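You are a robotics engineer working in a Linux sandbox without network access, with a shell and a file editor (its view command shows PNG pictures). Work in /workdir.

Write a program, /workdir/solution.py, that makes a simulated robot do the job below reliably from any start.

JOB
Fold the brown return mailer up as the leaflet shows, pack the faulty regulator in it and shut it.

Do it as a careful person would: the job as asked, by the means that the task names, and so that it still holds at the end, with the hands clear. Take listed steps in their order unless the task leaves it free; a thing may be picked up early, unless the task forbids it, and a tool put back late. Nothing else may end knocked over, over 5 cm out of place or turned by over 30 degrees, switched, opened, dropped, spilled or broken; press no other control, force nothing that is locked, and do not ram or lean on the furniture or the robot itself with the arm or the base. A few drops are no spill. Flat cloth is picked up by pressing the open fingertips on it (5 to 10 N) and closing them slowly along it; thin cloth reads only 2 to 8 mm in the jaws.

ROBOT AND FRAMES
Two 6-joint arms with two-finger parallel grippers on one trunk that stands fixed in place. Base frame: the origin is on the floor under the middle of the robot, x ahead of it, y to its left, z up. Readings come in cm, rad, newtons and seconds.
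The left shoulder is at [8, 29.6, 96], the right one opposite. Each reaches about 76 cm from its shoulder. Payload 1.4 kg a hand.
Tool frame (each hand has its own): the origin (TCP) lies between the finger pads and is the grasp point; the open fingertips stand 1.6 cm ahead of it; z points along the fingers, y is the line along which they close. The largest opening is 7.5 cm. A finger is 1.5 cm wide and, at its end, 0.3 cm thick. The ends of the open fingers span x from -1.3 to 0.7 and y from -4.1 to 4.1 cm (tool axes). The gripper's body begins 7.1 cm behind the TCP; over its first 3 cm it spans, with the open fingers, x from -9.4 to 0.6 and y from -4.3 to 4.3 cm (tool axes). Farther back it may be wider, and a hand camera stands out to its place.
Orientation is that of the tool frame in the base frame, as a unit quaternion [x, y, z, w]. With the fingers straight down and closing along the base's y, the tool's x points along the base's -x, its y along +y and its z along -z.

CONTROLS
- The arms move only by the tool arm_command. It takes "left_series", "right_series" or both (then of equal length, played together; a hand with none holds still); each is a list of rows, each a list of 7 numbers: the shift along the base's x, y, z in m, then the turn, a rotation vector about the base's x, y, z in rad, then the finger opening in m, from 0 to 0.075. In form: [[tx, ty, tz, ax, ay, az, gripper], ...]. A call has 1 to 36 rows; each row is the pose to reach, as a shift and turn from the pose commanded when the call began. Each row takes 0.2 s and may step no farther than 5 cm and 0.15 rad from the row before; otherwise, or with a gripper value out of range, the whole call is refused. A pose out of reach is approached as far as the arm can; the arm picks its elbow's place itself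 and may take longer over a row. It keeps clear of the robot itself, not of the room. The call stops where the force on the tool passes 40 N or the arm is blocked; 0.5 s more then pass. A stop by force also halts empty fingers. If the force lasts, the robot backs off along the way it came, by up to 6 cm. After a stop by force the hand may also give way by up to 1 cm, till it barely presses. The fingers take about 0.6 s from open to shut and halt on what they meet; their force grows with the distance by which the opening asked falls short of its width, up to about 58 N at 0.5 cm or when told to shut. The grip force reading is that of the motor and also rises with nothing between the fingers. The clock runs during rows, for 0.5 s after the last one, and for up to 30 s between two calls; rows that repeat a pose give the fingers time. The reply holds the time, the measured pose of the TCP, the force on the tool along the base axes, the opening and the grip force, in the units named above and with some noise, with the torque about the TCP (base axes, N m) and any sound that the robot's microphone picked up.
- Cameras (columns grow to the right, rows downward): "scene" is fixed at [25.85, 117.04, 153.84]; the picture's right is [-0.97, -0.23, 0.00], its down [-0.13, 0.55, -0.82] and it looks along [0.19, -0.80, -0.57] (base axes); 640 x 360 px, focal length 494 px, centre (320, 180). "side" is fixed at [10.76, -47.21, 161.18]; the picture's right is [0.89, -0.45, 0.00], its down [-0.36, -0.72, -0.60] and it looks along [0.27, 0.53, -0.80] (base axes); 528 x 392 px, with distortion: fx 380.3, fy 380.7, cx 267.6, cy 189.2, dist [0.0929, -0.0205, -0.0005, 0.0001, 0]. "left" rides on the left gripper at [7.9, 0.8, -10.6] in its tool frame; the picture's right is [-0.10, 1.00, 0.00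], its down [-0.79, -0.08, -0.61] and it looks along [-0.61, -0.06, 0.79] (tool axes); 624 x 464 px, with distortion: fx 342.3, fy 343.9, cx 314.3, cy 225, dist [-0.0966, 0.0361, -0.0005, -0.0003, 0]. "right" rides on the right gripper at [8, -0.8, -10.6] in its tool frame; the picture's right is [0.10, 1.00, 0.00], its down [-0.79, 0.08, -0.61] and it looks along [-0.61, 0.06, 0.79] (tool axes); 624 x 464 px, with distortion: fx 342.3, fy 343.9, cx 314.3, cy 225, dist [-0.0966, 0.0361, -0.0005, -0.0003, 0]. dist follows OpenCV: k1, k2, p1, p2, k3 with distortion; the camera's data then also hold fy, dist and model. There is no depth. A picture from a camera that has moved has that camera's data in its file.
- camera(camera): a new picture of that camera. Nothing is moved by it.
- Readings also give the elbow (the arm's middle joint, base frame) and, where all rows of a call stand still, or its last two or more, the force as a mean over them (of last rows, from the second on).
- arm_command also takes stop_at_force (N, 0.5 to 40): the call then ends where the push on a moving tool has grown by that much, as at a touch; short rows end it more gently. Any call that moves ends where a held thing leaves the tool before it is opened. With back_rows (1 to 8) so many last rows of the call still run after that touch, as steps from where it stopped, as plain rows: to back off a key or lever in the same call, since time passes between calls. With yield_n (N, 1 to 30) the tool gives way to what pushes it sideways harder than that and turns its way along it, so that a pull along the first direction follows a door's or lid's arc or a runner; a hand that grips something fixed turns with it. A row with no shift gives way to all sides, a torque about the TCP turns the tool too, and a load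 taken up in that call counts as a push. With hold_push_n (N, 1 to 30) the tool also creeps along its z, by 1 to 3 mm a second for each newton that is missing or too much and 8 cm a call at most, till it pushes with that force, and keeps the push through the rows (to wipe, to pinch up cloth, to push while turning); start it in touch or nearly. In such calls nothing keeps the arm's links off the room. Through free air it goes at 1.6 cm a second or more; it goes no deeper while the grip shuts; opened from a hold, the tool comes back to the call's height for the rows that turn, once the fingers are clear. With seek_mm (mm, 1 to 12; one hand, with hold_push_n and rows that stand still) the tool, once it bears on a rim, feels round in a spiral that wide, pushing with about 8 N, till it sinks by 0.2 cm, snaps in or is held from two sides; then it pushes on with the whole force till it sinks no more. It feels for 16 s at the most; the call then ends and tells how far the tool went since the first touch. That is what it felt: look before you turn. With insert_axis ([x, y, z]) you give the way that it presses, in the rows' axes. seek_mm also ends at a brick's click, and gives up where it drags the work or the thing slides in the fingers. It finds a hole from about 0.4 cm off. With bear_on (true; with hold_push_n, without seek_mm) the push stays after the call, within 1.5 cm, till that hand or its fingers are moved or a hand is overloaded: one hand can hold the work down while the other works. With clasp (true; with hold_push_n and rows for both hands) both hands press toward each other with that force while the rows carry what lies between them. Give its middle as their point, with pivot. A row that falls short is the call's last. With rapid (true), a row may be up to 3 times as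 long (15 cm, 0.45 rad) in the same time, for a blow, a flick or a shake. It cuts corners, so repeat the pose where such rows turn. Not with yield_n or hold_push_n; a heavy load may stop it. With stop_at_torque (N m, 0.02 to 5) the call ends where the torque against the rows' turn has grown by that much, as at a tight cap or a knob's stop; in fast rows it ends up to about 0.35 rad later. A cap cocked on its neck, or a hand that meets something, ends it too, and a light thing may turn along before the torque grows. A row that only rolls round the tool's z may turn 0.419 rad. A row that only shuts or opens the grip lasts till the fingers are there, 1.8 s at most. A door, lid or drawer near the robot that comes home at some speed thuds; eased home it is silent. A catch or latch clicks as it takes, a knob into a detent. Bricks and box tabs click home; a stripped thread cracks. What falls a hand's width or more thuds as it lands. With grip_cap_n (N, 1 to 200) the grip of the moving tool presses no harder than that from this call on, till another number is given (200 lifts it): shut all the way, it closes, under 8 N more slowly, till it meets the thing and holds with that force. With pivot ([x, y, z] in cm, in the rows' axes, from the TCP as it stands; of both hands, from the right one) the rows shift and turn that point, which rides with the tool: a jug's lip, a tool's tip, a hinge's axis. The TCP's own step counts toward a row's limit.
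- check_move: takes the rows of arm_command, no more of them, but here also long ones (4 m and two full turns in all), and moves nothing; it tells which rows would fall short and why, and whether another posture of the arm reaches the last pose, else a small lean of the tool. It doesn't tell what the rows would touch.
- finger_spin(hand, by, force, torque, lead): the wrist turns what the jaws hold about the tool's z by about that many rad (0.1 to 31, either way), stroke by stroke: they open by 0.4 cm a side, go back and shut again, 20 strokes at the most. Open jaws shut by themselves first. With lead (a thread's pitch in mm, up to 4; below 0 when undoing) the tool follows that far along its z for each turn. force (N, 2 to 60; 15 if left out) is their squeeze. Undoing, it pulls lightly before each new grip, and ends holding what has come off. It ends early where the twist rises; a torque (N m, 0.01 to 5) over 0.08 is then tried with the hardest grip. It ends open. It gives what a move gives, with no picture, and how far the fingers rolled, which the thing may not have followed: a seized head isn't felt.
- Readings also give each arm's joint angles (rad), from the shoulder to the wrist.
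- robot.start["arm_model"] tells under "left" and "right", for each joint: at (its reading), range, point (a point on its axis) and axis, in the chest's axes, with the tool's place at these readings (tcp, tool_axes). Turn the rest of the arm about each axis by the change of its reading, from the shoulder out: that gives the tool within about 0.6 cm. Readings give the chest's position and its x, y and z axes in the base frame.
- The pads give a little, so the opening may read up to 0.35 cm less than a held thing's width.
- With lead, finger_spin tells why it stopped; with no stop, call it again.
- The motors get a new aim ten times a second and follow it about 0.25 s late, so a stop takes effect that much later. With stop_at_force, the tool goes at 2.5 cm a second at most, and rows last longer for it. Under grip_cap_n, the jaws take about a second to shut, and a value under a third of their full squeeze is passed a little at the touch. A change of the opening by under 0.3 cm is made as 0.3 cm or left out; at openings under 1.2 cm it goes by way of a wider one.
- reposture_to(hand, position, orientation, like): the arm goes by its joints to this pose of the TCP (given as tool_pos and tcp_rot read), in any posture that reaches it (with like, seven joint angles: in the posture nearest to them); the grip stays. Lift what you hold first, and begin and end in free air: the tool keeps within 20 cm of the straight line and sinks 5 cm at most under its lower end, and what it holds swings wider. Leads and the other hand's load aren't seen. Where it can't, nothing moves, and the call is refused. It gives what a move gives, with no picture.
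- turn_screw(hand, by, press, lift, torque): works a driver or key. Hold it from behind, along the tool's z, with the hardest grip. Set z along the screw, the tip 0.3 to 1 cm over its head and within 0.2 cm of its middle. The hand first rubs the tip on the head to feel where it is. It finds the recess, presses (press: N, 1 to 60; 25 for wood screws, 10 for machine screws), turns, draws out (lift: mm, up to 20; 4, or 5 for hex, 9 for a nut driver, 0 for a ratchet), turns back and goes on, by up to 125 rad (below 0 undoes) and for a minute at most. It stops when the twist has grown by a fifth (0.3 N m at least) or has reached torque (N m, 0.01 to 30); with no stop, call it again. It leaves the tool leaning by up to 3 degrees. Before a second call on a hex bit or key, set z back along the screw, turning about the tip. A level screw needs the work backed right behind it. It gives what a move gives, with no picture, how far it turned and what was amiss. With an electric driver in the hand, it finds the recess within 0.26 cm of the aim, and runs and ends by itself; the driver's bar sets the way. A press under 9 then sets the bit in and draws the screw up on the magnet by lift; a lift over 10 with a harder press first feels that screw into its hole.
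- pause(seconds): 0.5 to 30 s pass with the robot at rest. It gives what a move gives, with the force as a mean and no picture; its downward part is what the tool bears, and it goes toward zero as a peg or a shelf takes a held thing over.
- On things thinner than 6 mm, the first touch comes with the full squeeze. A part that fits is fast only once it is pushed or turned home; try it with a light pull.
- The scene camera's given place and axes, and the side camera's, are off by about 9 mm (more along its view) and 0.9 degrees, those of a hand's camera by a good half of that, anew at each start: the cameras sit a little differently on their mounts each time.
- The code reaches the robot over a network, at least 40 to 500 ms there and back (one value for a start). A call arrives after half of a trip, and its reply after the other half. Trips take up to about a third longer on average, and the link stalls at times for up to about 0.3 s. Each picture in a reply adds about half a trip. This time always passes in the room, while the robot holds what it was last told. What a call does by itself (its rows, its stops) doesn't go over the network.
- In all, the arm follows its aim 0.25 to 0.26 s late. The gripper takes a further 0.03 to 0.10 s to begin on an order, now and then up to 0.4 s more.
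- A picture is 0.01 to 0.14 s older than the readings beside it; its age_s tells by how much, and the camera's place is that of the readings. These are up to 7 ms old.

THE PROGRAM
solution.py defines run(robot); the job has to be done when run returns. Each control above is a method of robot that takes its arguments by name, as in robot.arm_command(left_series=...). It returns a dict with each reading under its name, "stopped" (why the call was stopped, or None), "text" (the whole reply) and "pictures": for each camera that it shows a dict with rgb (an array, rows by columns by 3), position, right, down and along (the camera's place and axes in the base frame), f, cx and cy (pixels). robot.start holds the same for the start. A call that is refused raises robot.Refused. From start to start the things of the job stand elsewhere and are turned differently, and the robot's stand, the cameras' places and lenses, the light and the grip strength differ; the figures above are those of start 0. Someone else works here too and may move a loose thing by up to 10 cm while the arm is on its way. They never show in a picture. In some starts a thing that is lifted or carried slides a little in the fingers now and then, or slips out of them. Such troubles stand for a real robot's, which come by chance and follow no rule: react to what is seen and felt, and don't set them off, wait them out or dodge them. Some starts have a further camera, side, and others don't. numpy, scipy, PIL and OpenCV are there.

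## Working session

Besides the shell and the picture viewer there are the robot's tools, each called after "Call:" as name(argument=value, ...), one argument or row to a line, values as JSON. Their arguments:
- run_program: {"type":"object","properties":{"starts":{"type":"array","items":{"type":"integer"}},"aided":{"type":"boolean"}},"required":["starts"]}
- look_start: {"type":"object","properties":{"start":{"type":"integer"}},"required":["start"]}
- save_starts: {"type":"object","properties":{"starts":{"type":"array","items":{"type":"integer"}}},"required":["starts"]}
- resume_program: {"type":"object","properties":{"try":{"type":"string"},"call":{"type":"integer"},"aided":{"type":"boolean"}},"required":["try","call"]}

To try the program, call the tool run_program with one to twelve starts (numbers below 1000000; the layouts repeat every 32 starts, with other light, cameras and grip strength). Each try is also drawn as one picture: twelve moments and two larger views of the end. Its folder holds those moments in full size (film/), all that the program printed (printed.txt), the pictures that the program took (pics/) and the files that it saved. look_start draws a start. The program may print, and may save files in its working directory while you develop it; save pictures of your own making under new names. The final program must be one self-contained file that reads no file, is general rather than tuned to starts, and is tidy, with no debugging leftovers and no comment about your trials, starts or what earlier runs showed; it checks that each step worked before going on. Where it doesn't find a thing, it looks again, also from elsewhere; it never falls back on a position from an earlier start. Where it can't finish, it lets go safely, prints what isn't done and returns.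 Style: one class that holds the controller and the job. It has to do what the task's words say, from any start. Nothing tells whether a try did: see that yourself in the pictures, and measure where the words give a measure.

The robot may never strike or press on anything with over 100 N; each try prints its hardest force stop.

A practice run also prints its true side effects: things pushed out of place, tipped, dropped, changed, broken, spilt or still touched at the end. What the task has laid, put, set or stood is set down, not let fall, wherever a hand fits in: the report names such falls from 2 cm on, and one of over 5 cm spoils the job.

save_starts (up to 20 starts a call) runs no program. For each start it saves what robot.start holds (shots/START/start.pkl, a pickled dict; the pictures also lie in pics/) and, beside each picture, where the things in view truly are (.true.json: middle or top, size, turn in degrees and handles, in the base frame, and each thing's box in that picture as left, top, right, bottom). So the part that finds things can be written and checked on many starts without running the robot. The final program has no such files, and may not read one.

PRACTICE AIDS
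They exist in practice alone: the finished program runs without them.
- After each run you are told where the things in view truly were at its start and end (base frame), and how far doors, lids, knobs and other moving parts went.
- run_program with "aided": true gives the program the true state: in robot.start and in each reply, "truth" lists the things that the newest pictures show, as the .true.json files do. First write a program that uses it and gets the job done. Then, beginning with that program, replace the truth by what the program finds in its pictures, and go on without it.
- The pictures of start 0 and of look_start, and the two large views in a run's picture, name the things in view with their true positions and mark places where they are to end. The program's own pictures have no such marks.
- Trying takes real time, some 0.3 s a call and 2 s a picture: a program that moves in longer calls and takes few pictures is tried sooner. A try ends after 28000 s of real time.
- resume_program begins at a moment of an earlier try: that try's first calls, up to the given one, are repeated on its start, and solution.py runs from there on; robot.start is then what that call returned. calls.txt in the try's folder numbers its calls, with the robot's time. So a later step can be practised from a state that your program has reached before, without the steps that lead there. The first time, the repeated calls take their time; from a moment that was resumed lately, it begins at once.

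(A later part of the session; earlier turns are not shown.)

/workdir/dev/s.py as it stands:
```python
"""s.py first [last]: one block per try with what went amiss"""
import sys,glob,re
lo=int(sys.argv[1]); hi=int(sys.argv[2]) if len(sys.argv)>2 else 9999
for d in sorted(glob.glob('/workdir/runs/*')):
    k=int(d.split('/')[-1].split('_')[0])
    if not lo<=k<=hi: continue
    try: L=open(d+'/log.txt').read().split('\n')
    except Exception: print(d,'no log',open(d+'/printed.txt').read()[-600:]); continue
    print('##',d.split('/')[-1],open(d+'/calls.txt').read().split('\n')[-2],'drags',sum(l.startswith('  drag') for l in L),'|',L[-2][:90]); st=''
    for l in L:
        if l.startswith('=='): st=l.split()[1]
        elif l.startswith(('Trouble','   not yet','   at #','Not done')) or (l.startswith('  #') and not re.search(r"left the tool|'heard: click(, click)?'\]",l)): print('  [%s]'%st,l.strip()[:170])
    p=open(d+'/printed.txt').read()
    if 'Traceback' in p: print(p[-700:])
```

Call:
run_program(
  starts=[85,86,87,88,89,90],
  aided=true,
)

```text
start 85: the program ran to its end; ended at 1074 s after 371 calls; force stops 0; side effects: none; picture: runs/102_start85/film.png
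truly, at the start (base frame, cm): brown return mailer middle [44.0, 16.5, 74.1], turned -2.0 degrees; faulty regulator middle [47.3, -27.8, 76.0], turned 5.0 degrees; brown return mailer inside top [44.0, 16.9, 74.3], turned -2.0 degrees; brown return mailer left outer wall middle [32.0, 16.8, 74.1], turned to -0.0 degrees (shut 90.0, open 0.0); brown return mailer left wall top middle [29.0, 16.9, 74.1], turned to 0.0 degrees (shut 90.0, open 0.0); brown return mailer left inner wall middle [26.1, 17.0, 74.1], turned to 0.0 degrees (shut 90.0, open 0.0); brown return mailer left front ear middle [32.3, 8.6, 74.1], turned to -0.0 degrees (shut 90.0, open 0.0); brown return mailer left back ear middle [32.8, 25.0, 74.1], turned to 0.0 degrees (shut 90.0, open 0.0); brown return mailer front wall middle [43.8, 8.2, 74.1], turned to 0.0 degrees (shut 90.0, open 0.0); brown return mailer back wall middle [44.2, 24.8, 74.1], turned to -0.0 degrees (shut 90.0, open 0.0); brown return mailer left lid wing middle [34.3, 33.3, 74.1], turned to 0.0 degrees (shut 90.0, open 0.0); regulator tray middle [46.9, -27.8, 74.7], turned 5.0 degrees; brown return mailer lid middle [44.4, 32.9, 74.1], turned to -0.0 degrees (shut 90.0, open 0.0); brown return mailer right front ear middle [55.2, 8.0, 74.1], turned to -0.0 degrees (shut 90.0, open 0.0); brown return mailer right outer wall middle [56.0, 16.2, 74.1], turned to -0.0 degrees (shut 90.0, open 0.0); brown return mailer right back ear middle [55.7, 24.4, 74.1], turned to 0.0 degrees (shut 90.0, open 0.0)
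truly, at the end (base frame, cm): brown return mailer middle [41.2, 11.0, 74.1], turned -90.0 degrees; brown return mailer inside top [41.6, 11.0, 74.3], turned -90.0 degrees; regulator tray middle [46.9, -27.8, 74.7], turned 5.0 degrees; brown return mailer left wall top middle [41.1, 20.0, 79.5], turned to 89.8 degrees (shut 90.0, open 0.0); brown return mailer left front ear middle [37.9, 19.9, 76.7], turned to 89.5 degrees (shut 90.0, open 0.0); brown return mailer left outer wall middle [41.1, 20.3, 76.8], turned to 89.5 degrees (shut 90.0, open 0.0); brown return mailer left inner wall middle [41.1, 19.6, 76.9], turned to 89.5 degrees (shut 90.0, open 0.0); brown return mailer left lid wing middle [41.1, 19.0, 77.3], turned to 93.2 degrees (shut 90.0, open 0.0); brown return mailer left back ear middle [44.3, 20.0, 76.6], turned to 89.5 degrees (shut 90.0, open 0.0); brown return mailer front wall middle [35.5, 10.9, 76.8], turned to 89.1 degrees (shut 90.0, open 0.0); brown return mailer tuck flap middle [35.8, 10.9, 76.7], turned to 88.5 degrees (shut 90.0, open 0.0); brown return mailer lid middle [41.2, 11.0, 79.2], turned to 91.1 degrees (shut 90.0, open 0.0); brown return mailer back wall middle [46.8, 11.0, 76.8], turned to 91.3 degrees (shut 90.0, open 0.0)
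truly, parts that move: brown return mailer left outer wall turns from 90 (shut) to 0 (open) degrees: -0 at the start, -0 to 90.5 on the way, 89.5 at the end; brown return mailer left wall top turns from 90 (shut) to 0 (open) degrees: 0 at the start, 0 to 98.9 on the way, 89.8 at the end; brown return mailer left inner wall turns from 90 (shut) to 0 (open) degrees: 0 at the start, 0 to 111.2 on the way, 89.5 at the end; brown return mailer left front ear turns from 90 (shut) to 0 (open) degrees: -0 at the start, -0 to 162.9 on the way, 89.5 at the end; brown return mailer left back ear turns from 90 (shut) to 0 (open) degrees: 0 at the start, -56.3 to 150.3 on the way, 89.5 at the end; brown return mailer front wall turns from 90 (shut) to 0 (open) degrees: 0 at the start, 0 to 95.5 on the way, 89.1 at the end; brown return mailer back wall turns from 90 (shut) to 0 (open) degrees: -0 at the start, -0.2 to 153.9 on the way, 91.3 at the end; brown return mailer left lid wing turns from 90 (shut) to 0 (open) degrees: 0 at the start, 0 to 156.7 on the way, 93.2 at the end
20 371 The regulator is packed and the mailer is shut.

start 86: the program ran to its end; ended at 1169 s after 422 calls; force stops 0; side effects: none; picture: runs/102_start86/film.png
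truly, at the start (base frame, cm): brown return mailer middle [39.6, 12.2, 74.1], turned -113.0 degrees; faulty regulator middle [41.7, -22.3, 76.0], turned 58.0 degrees; brown return mailer inside top [40.0, 12.1, 74.3], turned -113.0 degrees; brown return mailer front wall middle [32.0, 15.4, 74.1], turned to 0.0 degrees (shut 90.0, open 0.0); brown return mailer left front ear middle [36.5, 25.9, 74.1], turned to -0.0 degrees (shut 90.0, open 0.0); brown return mailer left outer wall middle [44.2, 23.3, 74.1], turned to -0.0 degrees (shut 90.0, open 0.0); brown return mailer left wall top middle [45.4, 26.1, 74.1], turned to 0.0 degrees (shut 90.0, open 0.0); brown return mailer right front ear middle [27.6, 4.8, 74.1], turned to -0.0 degrees (shut 90.0, open 0.0); brown return mailer back wall middle [47.3, 9.0, 74.1], turned to -0.0 degrees (shut 90.0, open 0.0); brown return mailer right outer wall middle [35.0, 1.1, 74.1], turned to -0.0 degrees (shut 90.0, open 0.0); brown return mailer left back ear middle [51.5, 19.7, 74.1], turned to 0.0 degrees (shut 90.0, open 0.0); brown return mailer left inner wall middle [46.5, 28.8, 74.1], turned to 0.0 degrees (shut 90.0, open 0.0); brown return mailer right wall top middle [33.8, -1.6, 74.1], turned to 0.0 degrees (shut 90.0, open 0.0); brown return mailer right back ear middle [42.7, -1.5, 74.1], turned to 0.0 degrees (shut 90.0, open 0.0); brown return mailer right inner wall middle [32.7, -4.3, 74.1], turned to 0.0 degrees (shut 90.0, open 0.0); brown return mailer lid middle [54.8, 5.9, 74.1], turned to -0.0 degrees (shut 90.0, open 0.0)
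truly, at the end (base frame, cm): brown return mailer middle [39.4, 11.3, 74.1], turned -88.0 degrees; faulty regulator middle [39.7, 11.5, 75.9], turned 92.0 degrees; brown return mailer inside top [39.8, 11.3, 74.3], turned -88.0 degrees; regulator tray middle [41.5, -22.6, 74.7], turned 58.0 degrees; brown return mailer left wall top middle [39.1, 20.4, 79.5], turned to 89.4 degrees (shut 90.0, open 0.0); brown return mailer left front ear middle [35.9, 20.2, 76.7], turned to 89.5 degrees (shut 90.0, open 0.0); brown return mailer left outer wall middle [39.1, 20.7, 76.8], turned to 89.5 degrees (shut 90.0, open 0.0); brown return mailer left inner wall middle [39.1, 20.0, 76.9], turned to 89.9 degrees (shut 90.0, open 0.0); brown return mailer left lid wing middle [39.1, 19.4, 77.3], turned to 93.4 degrees (shut 90.0, open 0.0); brown return mailer left back ear middle [42.2, 20.4, 76.6], turned to 89.5 degrees (shut 90.0, open 0.0); brown return mailer lid middle [39.4, 11.3, 79.2], turned to 91.0 degrees (shut 90.0, open 0.0); brown return mailer front wall middle [33.7, 11.2, 76.8], turned to 89.1 degrees (shut 90.0, open 0.0); brown return mailer tuck flap middle [34.0, 11.2, 76.7], turned to 88.5 degrees (shut 90.0, open 0.0); brown return mailer back wall middle [44.9, 11.5, 76.8], turned to 91.4 degrees (shut 90.0, open 0.0)
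truly, parts that move: brown return mailer front wall turns from 90 (shut) to 0 (open) degrees: 0 at the start, 0 to 97.3 on the way, 89.1 at the end; brown return mailer left front ear turns from 90 (shut) to 0 (open) degrees: -0 at the start, -0 to 164.4 on the way, 89.5 at the end; brown return mailer left outer wall turns from 90 (shut) to 0 (open) degrees: -0 at the start, -0.2 to 90.5 on the way, 89.5 at the end; brown return mailer left wall top turns from 90 (shut) to 0 (open) degrees: 0 at the start, 0 to 98.9 on the way, 89.4 at the end; brown return mailer right front ear turns from 90 (shut) to 0 (open) degrees: -0 at the start, -0 to 151.9 on the way, 89.5 at the end; brown return mailer back wall turns from 90 (shut) to 0 (open) degrees: -0 at the start, -0.1 to 151.7 on the way, 91.4 at the end; brown return mailer right outer wall turns from 90 (shut) to 0 (open) degrees: -0 at the start, -0 to 90.4 on the way, 89.5 at the end; brown return mailer left back ear turns from 90 (shut) to 0 (open) degrees: 0 at the start, -48.4 to 148.5 on the way, 89.5 at the end
20 422 The regulator is packed and the mailer is shut.

start 87: the program ran to its end; ended at 1264 s after 419 calls; force stops 0; side effects: none; picture: runs/102_start87/film.png
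truly, at the start (base frame, cm): brown return mailer middle [49.2, 24.4, 74.1], turned -77.0 degrees; faulty regulator middle [58.2, -8.5, 76.0], turned -45.0 degrees; brown return mailer inside top [49.6, 24.5, 74.3], turned -77.0 degrees; brown return mailer left front ear middle [38.7, 33.8, 74.1], turned to -0.0 degrees (shut 90.0, open 0.0); brown return mailer front wall middle [41.1, 22.6, 74.1], turned to 0.0 degrees (shut 90.0, open 0.0); brown return mailer left outer wall middle [46.5, 36.1, 74.1], turned to -0.0 degrees (shut 90.0, open 0.0); brown return mailer left wall top middle [45.8, 39.0, 74.1], turned to 0.0 degrees (shut 90.0, open 0.0); brown return mailer right front ear middle [43.8, 11.4, 74.1], turned to -0.0 degrees (shut 90.0, open 0.0); brown return mailer left inner wall middle [45.2, 41.9, 74.1], turned to 0.0 degrees (shut 90.0, open 0.0); brown return mailer right outer wall middle [51.8, 12.7, 74.1], turned to -0.0 degrees (shut 90.0, open 0.0); brown return mailer left back ear middle [54.6, 37.4, 74.1], turned to 0.0 degrees (shut 90.0, open 0.0); brown return mailer back wall middle [57.3, 26.3, 74.1], turned to -0.0 degrees (shut 90.0, open 0.0); brown return mailer right wall top middle [52.5, 9.8, 74.1], turned to 0.0 degrees (shut 90.0, open 0.0); brown return mailer right inner wall middle [53.2, 7.0, 74.1], turned to 0.0 degrees (shut 90.0, open 0.0); brown return mailer right back ear middle [59.7, 15.1, 74.1], turned to 0.0 degrees (shut 90.0, open 0.0)
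truly, at the end (base frame, cm): brown return mailer middle [41.2, 11.6, 74.1], turned -86.0 degrees; faulty regulator middle [41.9, 12.0, 75.9], turned 73.0 degrees; brown return mailer inside top [41.6, 11.6, 74.3], turned -86.0 degrees; brown return mailer left wall top middle [40.6, 20.6, 79.4], turned to 92.3 degrees (shut 90.0, open 0.0); brown return mailer left front ear middle [37.4, 20.4, 76.7], turned to 89.5 degrees (shut 90.0, open 0.0); brown return mailer left outer wall middle [40.6, 20.9, 76.8], turned to 89.5 degrees (shut 90.0, open 0.0); brown return mailer left inner wall middle [40.6, 20.2, 76.8], turned to 86.9 degrees (shut 90.0, open 0.0); brown return mailer left lid wing middle [40.6, 19.7, 77.3], turned to 90.8 degrees (shut 90.0, open 0.0); brown return mailer left back ear middle [43.7, 20.7, 76.6], turned to 89.5 degrees (shut 90.0, open 0.0); brown return mailer lid middle [41.2, 11.6, 79.2], turned to 91.0 degrees (shut 90.0, open 0.0); brown return mailer front wall middle [35.5, 11.2, 76.8], turned to 89.1 degrees (shut 90.0, open 0.0); brown return mailer tuck flap middle [35.8, 11.2, 76.7], turned to 88.5 degrees (shut 90.0, open 0.0); brown return mailer back wall middle [46.7, 11.9, 76.8], turned to 91.4 degrees (shut 90.0, open 0.0)
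truly, parts that move: brown return mailer left front ear turns from 90 (shut) to 0 (open) degrees: -0 at the start, -0 to 167 on the way, 89.5 at the end; brown return mailer front wall turns from 90 (shut) to 0 (open) degrees: 0 at the start, 0 to 92.1 on the way, 89.1 at the end; brown return mailer left outer wall turns from 90 (shut) to 0 (open) degrees: -0 at the start, -0.1 to 90.5 on the way, 89.5 at the end; brown return mailer left wall top turns from 90 (shut) to 0 (open) degrees: 0 at the start, 0 to 98 on the way, 92.3 at the end; brown return mailer right front ear turns from 90 (shut) to 0 (open) degrees: -0 at the start, -0 to 152.6 on the way, 89.5 at the end; brown return mailer left inner wall turns from 90 (shut) to 0 (open) degrees: 0 at the start, 0 to 108.7 on the way, 86.9 at the end; brown return mailer right outer wall turns from 90 (shut) to 0 (open) degrees: -0 at the start, -0 to 90.5 on the way, 89.5 at the end; brown return mailer left back ear turns from 90 (shut) to 0 (open) degrees: 0 at the start, -61.2 to 149.2 on the way, 89.5 at the end
20 419 The regulator is packed and the mailer is shut.

start 88: the program ran to its end; ended at 1008 s after 371 calls; force stops 0; side effects: none; picture: runs/102_start88/film.png
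truly, at the start (base frame, cm): brown return mailer middle [42.0, 11.0, 74.1], turned 20.0 degrees; faulty regulator middle [52.4, -23.4, 76.0], turned -29.0 degrees; brown return mailer inside top [41.8, 11.4, 74.3], turned 20.0 degrees; brown return mailer left back ear middle [28.4, 14.8, 74.1], turned to 0.0 degrees (shut 90.0, open 0.0); brown return mailer left outer wall middle [30.7, 7.0, 74.1], turned to -0.0 degrees (shut 90.0, open 0.0); brown return mailer left wall top middle [27.9, 6.0, 74.1], turned to -0.0 degrees (shut 90.0, open 0.0); brown return mailer left inner wall middle [25.1, 5.0, 74.1], turned to -0.0 degrees (shut 90.0, open 0.0); brown return mailer back wall middle [39.2, 18.8, 74.1], turned to -0.0 degrees (shut 90.0, open 0.0); brown return mailer left lid wing middle [26.9, 23.2, 74.1], turned to 0.0 degrees (shut 90.0, open 0.0); brown return mailer left front ear middle [33.9, -0.5, 74.1], turned to -0.0 degrees (shut 90.0, open 0.0); brown return mailer lid middle [36.4, 26.5, 74.1], turned to -0.0 degrees (shut 90.0, open 0.0); brown return mailer front wall middle [44.8, 3.2, 74.1], turned to 0.0 degrees (shut 90.0, open 0.0); brown return mailer tuck flap middle [33.8, 33.8, 74.1], turned to -0.0 degrees (shut 90.0, open 0.0); brown return mailer right back ear middle [50.0, 22.6, 74.1], turned to 0.0 degrees (shut 90.0, open 0.0); brown return mailer right outer wall middle [53.3, 15.1, 74.1], turned to -0.0 degrees (shut 90.0, open 0.0); brown return mailer right lid wing middle [45.9, 30.0, 74.1], turned to 0.0 degrees (shut 90.0, open 0.0)
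truly, at the end (base frame, cm): brown return mailer middle [40.6, 11.9, 74.1], turned -87.0 degrees; brown return mailer inside top [40.9, 11.9, 74.3], turned -87.0 degrees; brown return mailer left wall top middle [40.0, 20.9, 79.4], turned to 92.2 degrees (shut 90.0, open 0.0); brown return mailer left front ear middle [36.8, 20.7, 76.7], turned to 89.5 degrees (shut 90.0, open 0.0); brown return mailer left outer wall middle [40.0, 21.2, 76.8], turned to 89.5 degrees (shut 90.0, open 0.0); brown return mailer left inner wall middle [40.0, 20.5, 76.8], turned to 87.0 degrees (shut 90.0, open 0.0); brown return mailer left lid wing middle [40.1, 19.9, 77.3], turned to 94.4 degrees (shut 90.0, open 0.0); brown return mailer left back ear middle [43.1, 21.1, 76.6], turned to 89.5 degrees (shut 90.0, open 0.0); regulator tray middle [52.1, -23.3, 74.7], turned -29.0 degrees; brown return mailer lid middle [40.6, 11.9, 79.2], turned to 91.1 degrees (shut 90.0, open 0.0); brown return mailer front wall middle [34.9, 11.6, 76.8], turned to 89.1 degrees (shut 90.0, open 0.0); brown return mailer tuck flap middle [35.2, 11.6, 76.7], turned to 88.5 degrees (shut 90.0, open 0.0); brown return mailer back wall middle [46.1, 12.2, 76.8], turned to 91.3 degrees (shut 90.0, open 0.0)
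truly, parts that move: brown return mailer left back ear turns from 90 (shut) to 0 (open) degrees: 0 at the start, -51.7 to 148.7 on the way, 89.5 at the end; brown return mailer left outer wall turns from 90 (shut) to 0 (open) degrees: -0 at the start, -0 to 90.5 on the way, 89.5 at the end; brown return mailer left wall top turns from 90 (shut) to 0 (open) degrees: -0 at the start, -0 to 98.4 on the way, 92.2 at the end; brown return mailer left inner wall turns from 90 (shut) to 0 (open) degrees: -0 at the start, -0 to 111.1 on the way, 87 at the end; brown return mailer back wall turns from 90 (shut) to 0 (open) degrees: -0 at the start, -0.1 to 152.6 on the way, 91.3 at the end; brown return mailer left lid wing turns from 90 (shut) to 0 (open) degrees: 0 at the start, 0 to 158.5 on the way, 94.4 at the end; brown return mailer left front ear turns from 90 (shut) to 0 (open) degrees: -0 at the start, -0 to 160.7 on the way, 89.5 at the end; brown return mailer lid turns from 90 (shut) to 0 (open) degrees: -0 at the start, -10 to 91.1 on the way, 91.1 at the end
20 371 The regulator is packed and the mailer is shut.

start 89: the program ran to its end; ended at 608 s after 225 calls; force stops 0; side effects: none; picture: runs/102_start89/film.png
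truly, at the start (base frame, cm): brown return mailer middle [48.5, 21.3, 74.1], turned -103.0 degrees; faulty regulator middle [56.1, -15.0, 76.0], turned 99.0 degrees; brown return mailer inside top [48.9, 21.2, 74.3], turned -103.0 degrees; brown return mailer front wall middle [40.5, 23.2, 74.1], turned to 0.0 degrees (shut 90.0, open 0.0); brown return mailer left front ear middle [43.2, 34.4, 74.1], turned to -0.0 degrees (shut 90.0, open 0.0); brown return mailer right front ear middle [37.9, 12.0, 74.1], turned to -0.0 degrees (shut 90.0, open 0.0); brown return mailer left outer wall middle [51.3, 33.0, 74.1], turned to -0.0 degrees (shut 90.0, open 0.0); brown return mailer left wall top middle [51.9, 35.9, 74.1], turned to 0.0 degrees (shut 90.0, open 0.0); brown return mailer right outer wall middle [45.8, 9.7, 74.1], turned to -0.0 degrees (shut 90.0, open 0.0); brown return mailer left inner wall middle [52.6, 38.8, 74.1], turned to 0.0 degrees (shut 90.0, open 0.0); brown return mailer right wall top middle [45.1, 6.7, 74.1], turned to 0.0 degrees (shut 90.0, open 0.0); brown return mailer back wall middle [56.6, 19.4, 74.1], turned to -0.0 degrees (shut 90.0, open 0.0); brown return mailer right inner wall middle [44.4, 3.9, 74.1], turned to 0.0 degrees (shut 90.0, open 0.0); brown return mailer left back ear middle [59.1, 30.6, 74.1], turned to 0.0 degrees (shut 90.0, open 0.0); brown return mailer right back ear middle [53.8, 8.3, 74.1], turned to 0.0 degrees (shut 90.0, open 0.0); brown return mailer lid middle [64.5, 17.6, 74.1], turned to -0.0 degrees (shut 90.0, open 0.0)
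truly, at the end (base frame, cm): brown return mailer middle [44.9, 13.4, 74.1], turned -85.0 degrees; faulty regulator middle [56.1, -15.0, 76.0], turned 99.0 degrees; brown return mailer inside top [45.3, 13.4, 74.3], turned -85.0 degrees; brown return mailer left inner wall middle [43.4, 31.2, 74.2], turned to -0.0 degrees (shut 90.0, open 0.0); brown return mailer left front ear middle [36.9, 24.2, 76.3], turned to 0.2 degrees (shut 90.0, open 0.0); brown return mailer left wall top middle [43.6, 28.3, 74.2], turned to -0.1 degrees (shut 90.0, open 0.0); brown return mailer left lid wing middle [51.8, 24.1, 84.9], turned to 0.2 degrees (shut 90.0, open 0.0); brown return mailer left outer wall middle [43.9, 25.3, 74.2], turned to 0.3 degrees (shut 90.0, open 0.0); brown return mailer left back ear middle [51.2, 25.1, 76.4], turned to -27.6 degrees (shut 90.0, open 0.0); brown return mailer front wall middle [37.8, 12.8, 76.3], turned to 56.8 degrees (shut 90.0, open 0.0); brown return mailer tuck flap middle [53.4, 14.1, 92.4], turned to 17.7 degrees (shut 90.0, open 0.0); brown return mailer lid middle [52.6, 14.0, 84.7], turned to 0.5 degrees (shut 90.0, open 0.0); regulator tray middle [56.2, -15.4, 74.7], turned 99.0 degrees; brown return mailer back wall middle [51.1, 13.9, 76.8], turned to 78.5 degrees (shut 90.0, open 0.0)
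truly, parts that move: brown return mailer front wall turns from 90 (shut) to 0 (open) degrees: 0 at the start, 0 to 97.5 on the way, 56.8 at the end; brown return mailer left front ear turns from 90 (shut) to 0 (open) degrees: -0 at the start, -0 to 0.2 on the way, 0.2 at the end; brown return mailer right front ear turns from 90 (shut) to 0 (open) degrees: -0 at the start, -0 to 155.4 on the way, 92.2 at the end; brown return mailer left outer wall turns from 90 (shut) to 0 (open) degrees: -0 at the start, -0.1 to 2.1 on the way, 0.3 at the end; brown return mailer left wall top turns from 90 (shut) to 0 (open) degrees: 0 at the start, -0.1 to 0 on the way, -0.1 at the end; brown return mailer right outer wall turns from 90 (shut) to 0 (open) degrees: -0 at the start, -0 to 0.7 on the way, 0.4 at the end; brown return mailer left inner wall turns from 90 (shut) to 0 (open) degrees: 0 at the start, 0 to 0 on the way, -0 at the end; brown return mailer right wall top turns from 90 (shut) to 0 (open) degrees: 0 at the start, -0.2 to 0 on the way, -0.1 at the end
9 225 #224 l (43.0 13.8 -85) err(-1.9 0.4 0.7) front 57 backearL -28 | front=58 backearR!(101)=1 1220/33 72%217 s10

start 90: the program ran to its end; ended at 1132 s after 407 calls; force stops 0; side effects: none; picture: runs/102_start90/film.png
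truly, at the start (base frame, cm): brown return mailer middle [46.7, 18.0, 74.1], turned -68.0 degrees; faulty regulator middle [52.5, -20.9, 76.0], turned 174.0 degrees; brown return mailer inside top [47.1, 18.1, 74.3], turned -68.0 degrees; brown return mailer left front ear middle [34.9, 25.6, 74.1], turned to -0.0 degrees (shut 90.0, open 0.0); brown return mailer left outer wall middle [42.3, 29.1, 74.1], turned to -0.0 degrees (shut 90.0, open 0.0); brown return mailer left wall top middle [41.2, 31.9, 74.1], turned to 0.0 degrees (shut 90.0, open 0.0); brown return mailer left inner wall middle [40.1, 34.6, 74.1], turned to 0.0 degrees (shut 90.0, open 0.0); brown return mailer front wall middle [39.0, 14.9, 74.1], turned to 0.0 degrees (shut 90.0, open 0.0); brown return mailer left back ear middle [50.1, 31.6, 74.1], turned to 0.0 degrees (shut 90.0, open 0.0); brown return mailer back wall middle [54.4, 21.0, 74.1], turned to -0.0 degrees (shut 90.0, open 0.0); brown return mailer right front ear middle [43.3, 4.3, 74.1], turned to -0.0 degrees (shut 90.0, open 0.0); brown return mailer left lid wing middle [58.4, 33.5, 74.1], turned to 0.0 degrees (shut 90.0, open 0.0); brown return mailer right outer wall middle [51.1, 6.8, 74.1], turned to -0.0 degrees (shut 90.0, open 0.0); regulator tray middle [52.9, -21.0, 74.7], turned 174.0 degrees; brown return mailer lid middle [62.0, 24.0, 74.1], turned to -0.0 degrees (shut 90.0, open 0.0); brown return mailer right wall top middle [52.2, 4.0, 74.1], turned to 0.0 degrees (shut 90.0, open 0.0)
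truly, at the end (base frame, cm): brown return mailer middle [40.0, 9.2, 74.1], turned -92.0 degrees; faulty regulator middle [40.0, 8.4, 75.9], turned -92.0 degrees; brown return mailer left wall top middle [40.3, 18.2, 79.4], turned to 92.8 degrees (shut 90.0, open 0.0); brown return mailer left front ear middle [37.1, 18.3, 76.7], turned to 89.5 degrees (shut 90.0, open 0.0); brown return mailer left outer wall middle [40.4, 18.5, 76.8], turned to 89.5 degrees (shut 90.0, open 0.0); brown return mailer left inner wall middle [40.3, 17.8, 76.8], turned to 86.4 degrees (shut 90.0, open 0.0); brown return mailer left lid wing middle [40.3, 17.3, 77.3], turned to 93.7 degrees (shut 90.0, open 0.0); brown return mailer left back ear middle [43.5, 18.1, 76.6], turned to 89.5 degrees (shut 90.0, open 0.0); regulator tray middle [52.9, -21.0, 74.7], turned 174.0 degrees; brown return mailer front wall middle [34.3, 9.4, 76.8], turned to 89.1 degrees (shut 90.0, open 0.0); brown return mailer tuck flap middle [34.6, 9.4, 76.7], turned to 88.5 degrees (shut 90.0, open 0.0); brown return mailer lid middle [40.1, 9.2, 79.2], turned to 91.0 degrees (shut 90.0, open 0.0)
truly, parts that move: brown return mailer left front ear turns from 90 (shut) to 0 (open) degrees: -0 at the start, -0 to 164 on the way, 89.5 at the end; brown return mailer left outer wall turns from 90 (shut) to 0 (open) degrees: -0 at the start, -0 to 90.5 on the way, 89.5 at the end; brown return mailer left wall top turns from 90 (shut) to 0 (open) degrees: 0 at the start, 0 to 99 on the way, 92.8 at the end; brown return mailer left inner wall turns from 90 (shut) to 0 (open) degrees: 0 at the start, 0 to 100.1 on the way, 86.4 at the end; brown return mailer front wall turns from 90 (shut) to 0 (open) degrees: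 0 at the start, 0 to 91.3 on the way, 89.1 at the end; brown return mailer left back ear turns from 90 (shut) to 0 (open) degrees: 0 at the start, -41.9 to 147.8 on the way, 89.5 at the end; brown return mailer back wall turns from 90 (shut) to 0 (open) degrees: -0 at the start, -0 to 150 on the way, 91.4 at the end; brown return mailer right front ear turns from 90 (shut) to 0 (open) degrees: -0 at the start, -0 to 159.5 on the way, 89.5 at the end
20 407 The regulator is packed and the mailer is shut.
```

```bash
cd /workdir && python3 dev/s.py 102; df -h /workdir | tail -1
```

```text
## 102_start85 371 1073.5 s arm_command drags 1 | The regulator is packed and the mailer is shut.
## 102_start86 422 1168.9 s arm_command drags 5 | The regulator is packed and the mailer is shut.
## 102_start87 419 1264.0 s arm_command drags 4 | The regulator is packed and the mailer is shut.
  [14] #319 ['the right forearm leant on something, up to 7 N']
  [14] #320 ['the right forearm leant on something, up to 6 N']
## 102_start88 371 1007.8 s arm_command drags 1 | The regulator is packed and the mailer is shut.
  [7] not yet folding the crease "front" [48]
## 102_start89 225 607.4 s arm_command drags 4 | #224 l (43.0 13.8 -85) err(-1.9 0.4 0.7) front 57 backearL -28 | front=58 backearR!(101)=1
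  [9] not yet folding the crease "backearR" [1]
  [9] not yet folding the crease "backearR" [0]
  [9] not yet folding the crease "backearR" [0]
  [9] not yet folding the crease "backearR" [1]
  [9] Not done: folding the crease "backearR", and all that comes after it.
## 102_start90 407 1131.4 s arm_command drags 4 | The regulator is packed and the mailer is shut.
/dev/vda        252G   12G   70G  15% /
```

```bash
cd /workdir && bash dev/l.sh 102_start89 5 9 | cut -c1-220; sed -n '/def overview/,/def approach/p;/def fold_ear/,/def square_back/p;/def achieve/,/def withdraw/p' src/job.py
```

```text
== 5 folding the crease "back" 115
  goal [43.   15.    0.05] [41.58 14.   -1.46] edge 32.0
#118 l (42.9 14.2 -2) err(-1.4 0.4 0.1)  |  505/0 81%193 s5 
#121 r (42.7 14.1 -3) err(-1.6 0.3 -0.4)  |  1219/56 78%221 s2 
#132 l (43.0 14.2 -2) err(-1.3 0.4 0.1) back 58 lid 11 | back=57 lid=12 tuck=19 759/6 85%295 s2 f0.44
== 6 folding the crease "back" 132
#135 l (42.5 14.2 -3) err(-1.8 0.4 -0.2)  |  53/1 95%40 s3 
#138 r (42.6 14.2 -3) err(-1.7 0.4 -0.2)  |  820/49 81%226 s2 
#148 l (43.2 14.2 -2) err(-1.1 0.4 -0.2) back 92 lid -0 tuck 14 backearL -30 backearR -30 | back=91 lid=1 tuck=13 backearL=-31 backearR=-31 298/5 91%3
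== 7 folding the crease "front" 148
#151 l (43.3 14.3 -2) err(-1.0 0.5 0.1)  |  526/6 92%243 s2 
   pinch 0.21
   plan right front tilt 4 margin 0.55 gap -1.5 19 27
#155 r (42.8 14.2 -3) err(-1.5 0.4 -0.7)  |  572/7 91%209 s4 
   plan right front tilt 4 margin 0.53 gap -1.7 19 27
   pinch 0.48
#166 r (42.7 14.2 -3) err(-2.0 0.4 -0.2) front 57 back 85 tuck 18 | front=57 634/59 70%193 s3 
== 8 folding the crease "frontearR" 166
#170 l (42.7 14.2 -3) err(-2.0 0.4 -0.3)  |  790/8 94%155 s33 
   pinch 0.21
#176 r (42.4 13.8 -83) err(-1.6 0.6 0.3) front 89 |  659/17 78%242 s10 f0.31
#179 r (42.6 13.6 -83) err(-1.4 0.4 0.5)  |  547/54 86%330 s12 
#184 r (42.4 13.7 -83) err(-1.6 0.5 -0.2) frontearR 92 backearR -24 | frontearR=91 1096/150 81%401 s5 
== 9 folding the crease "backearR" 184
#187 r (42.4 14.0 -82) err(-1.6 0.8 0.7)  |  385/17 84%149 s4 
#192 r (42.3 13.8 -83) err(-1.7 0.6 0.3) back 78 backearR 92 | back=78 backearR!(92)=1 1365/270 79%220 s4 
   not yet folding the crease "backearR" [1]
#195 r (42.5 13.7 -83) err(-1.5 0.5 0.4)  | backearR!(92)=1 728/680 73%186 s1 
#201 r (42.3 13.8 -83) err(-1.6 0.6 0.3) backearR 95 | back=78 backearR!(95)=0 1347/265 81%214 s3 
   not yet folding the crease "backearR" [0]
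#204 r (42.3 13.8 -83) err(-1.6 0.6 0.5)  | backearR!(95)=0 681/703 72%185 s1 
#210 r (42.3 13.8 -83) err(-1.6 0.6 0.3) backearR 99 | back=78 backearR!(99)=-0 1374/254 81%215 s2 
   not yet folding the crease "backearR" [0]
#213 r (42.3 13.8 -83) err(-1.6 0.6 0.5)  | backearR!(99)=-0 683/683 72%179 s0 
#220 r (42.3 13.8 -83) err(-1.6 0.6 0.3)  | back=78 backearR!(101)=1 1359/263 82%216 s1 
   not yet folding the crease "backearR" [1]
Not done: folding the crease "backearR", and all that comes after it.
#224 l (43.0 13.8 -85) err(-1.9 0.4 0.7) front 57 backearL -28 | front=58 backearR!(101)=1 1220/33 72%217 s10 
    def achieve(self, task, work, done=None, **creases):
        """Work until it is done; after a hitch, get clear and look anew at the mailer and at the creases, which may be left so."""
        upset = False
        print('==', self.stage, task, self.n)  # DEV
        for self.attempt in range(ATTEMPTS):
            try:
                if upset:
                    self.withdraw()
                    self.find_mailer(**creases)
                    if creases:
                        self.take_stock(*creases)
                    upset = False
                self.before = self.x.copy()
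                if not (done and done()):
                    work()
                if not done or done():
                    return
                print('   not yet', task, [round(self.angle(name)) for name in creases])  # DEV
            except self.troubles as hitch:
                print(f'Trouble while {task}: {hitch}')
                self.trouble()  # DEV
                upset = True
        raise Hitch(task)

    def fold(self, name, wanted, least, work, *arguments):
        """Work a crease until it rests at the wanted angle; with each attempt a smaller one will do."""
        self.achieve(f'folding the crease "{name}"', lambda: work(*arguments),
                     lambda: self.angle(name) >= np.interp(self.attempt, [0, ATTEMPTS - 1], [wanted, least]), **{name: wanted})

    def withdraw(self):
    def overview(self, hand, target=(0, 2, 5), **guesses):
        found = self.update(self.look_from_afar(hand, self.at(*target), 32), guesses, 6, 16)
        self.compare(hand, guesses)  # DEV
        if not found:
            raise Hitch('the mailer is not as expected')

    def take_stock(self, *names):
        """Find how these creases stand, whatever has become of them."""
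        hand, middle = WORKER.get(names[0][-1], 'left'), CORNERS[PANEL[names[0]]].mean(0) * (1, 1, 0)
        pic = self.look_from_afar(hand, self.at(*self.on_panel(names[0], middle)), 32)
        self.update(pic, {}, 6, 16)
        guesses = self.likeliest(pic, names)
        found = self.update(pic, guesses, 6, 16)
        self.compare(hand, guesses)  # DEV
        if not found:
            raise Hitch('the mailer is not as expected')

    # ---- common moves

    def approach(self, hand, make, moving=None, pinch=False, **options):
    def fold_ear(self, wall, side):
        hand, s, name = WORKER[side], SIDE[side], wall + 'ear' + side

        def pose(a, behind=0.0):
            R, t = self.panel(name, **{name: a})
            if wall == 'front':
                turn = down(90, 20, s * np.interp(a, [30, 120], [40, 30]))
            else:
                turn = down(90 - s * np.interp(a, [0, 90], [0, 25]), np.interp(a, [-30, 20, 110, 145], [5, 5, 3, 15]), s * 54)
            offset = ((BLADE - TIP) @ turn.T @ R[:, 2]).max() + CARD / 2 + behind
            return Pose(R @ (s * 12.7, -7.7 if wall == 'front' else 7.7, -offset) + t, turn, push=2 * R[:, 2])

        def poses():
            rest = self.angle(name)
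            begin, end = pose(rest, 1.5), pose(70)
            if wall == 'back' and rest < 20:
                begin = pose(rest)._replace(place=self.on_panel(name, (s * 14.1, 7.7, 0)) + (-1.5 * s, 2, 0))
                rest = max(rest, 0)
            way = map(pose, np.linspace(rest, 152 + 3 * self.attempt, 14))
            return [backed_off(begin, 4), begin, *way, pose(115), pose(90), end, backed_off(end, 6)]
        self.hold_front(other_hand(hand))
        way = self.approach(hand, poses, name)
        self.move(hand, *way[:-4], step=1.5 / (1 + self.attempt))
        self.wait(8)
        self.peek(hand)  # DEV
        self.move(hand, *way[-4:])
        self.look(hand, **{name: 90}, **({'back': self.angle('back')} if wall == 'back' else {}))

    def square_back_wall(self, side):
```

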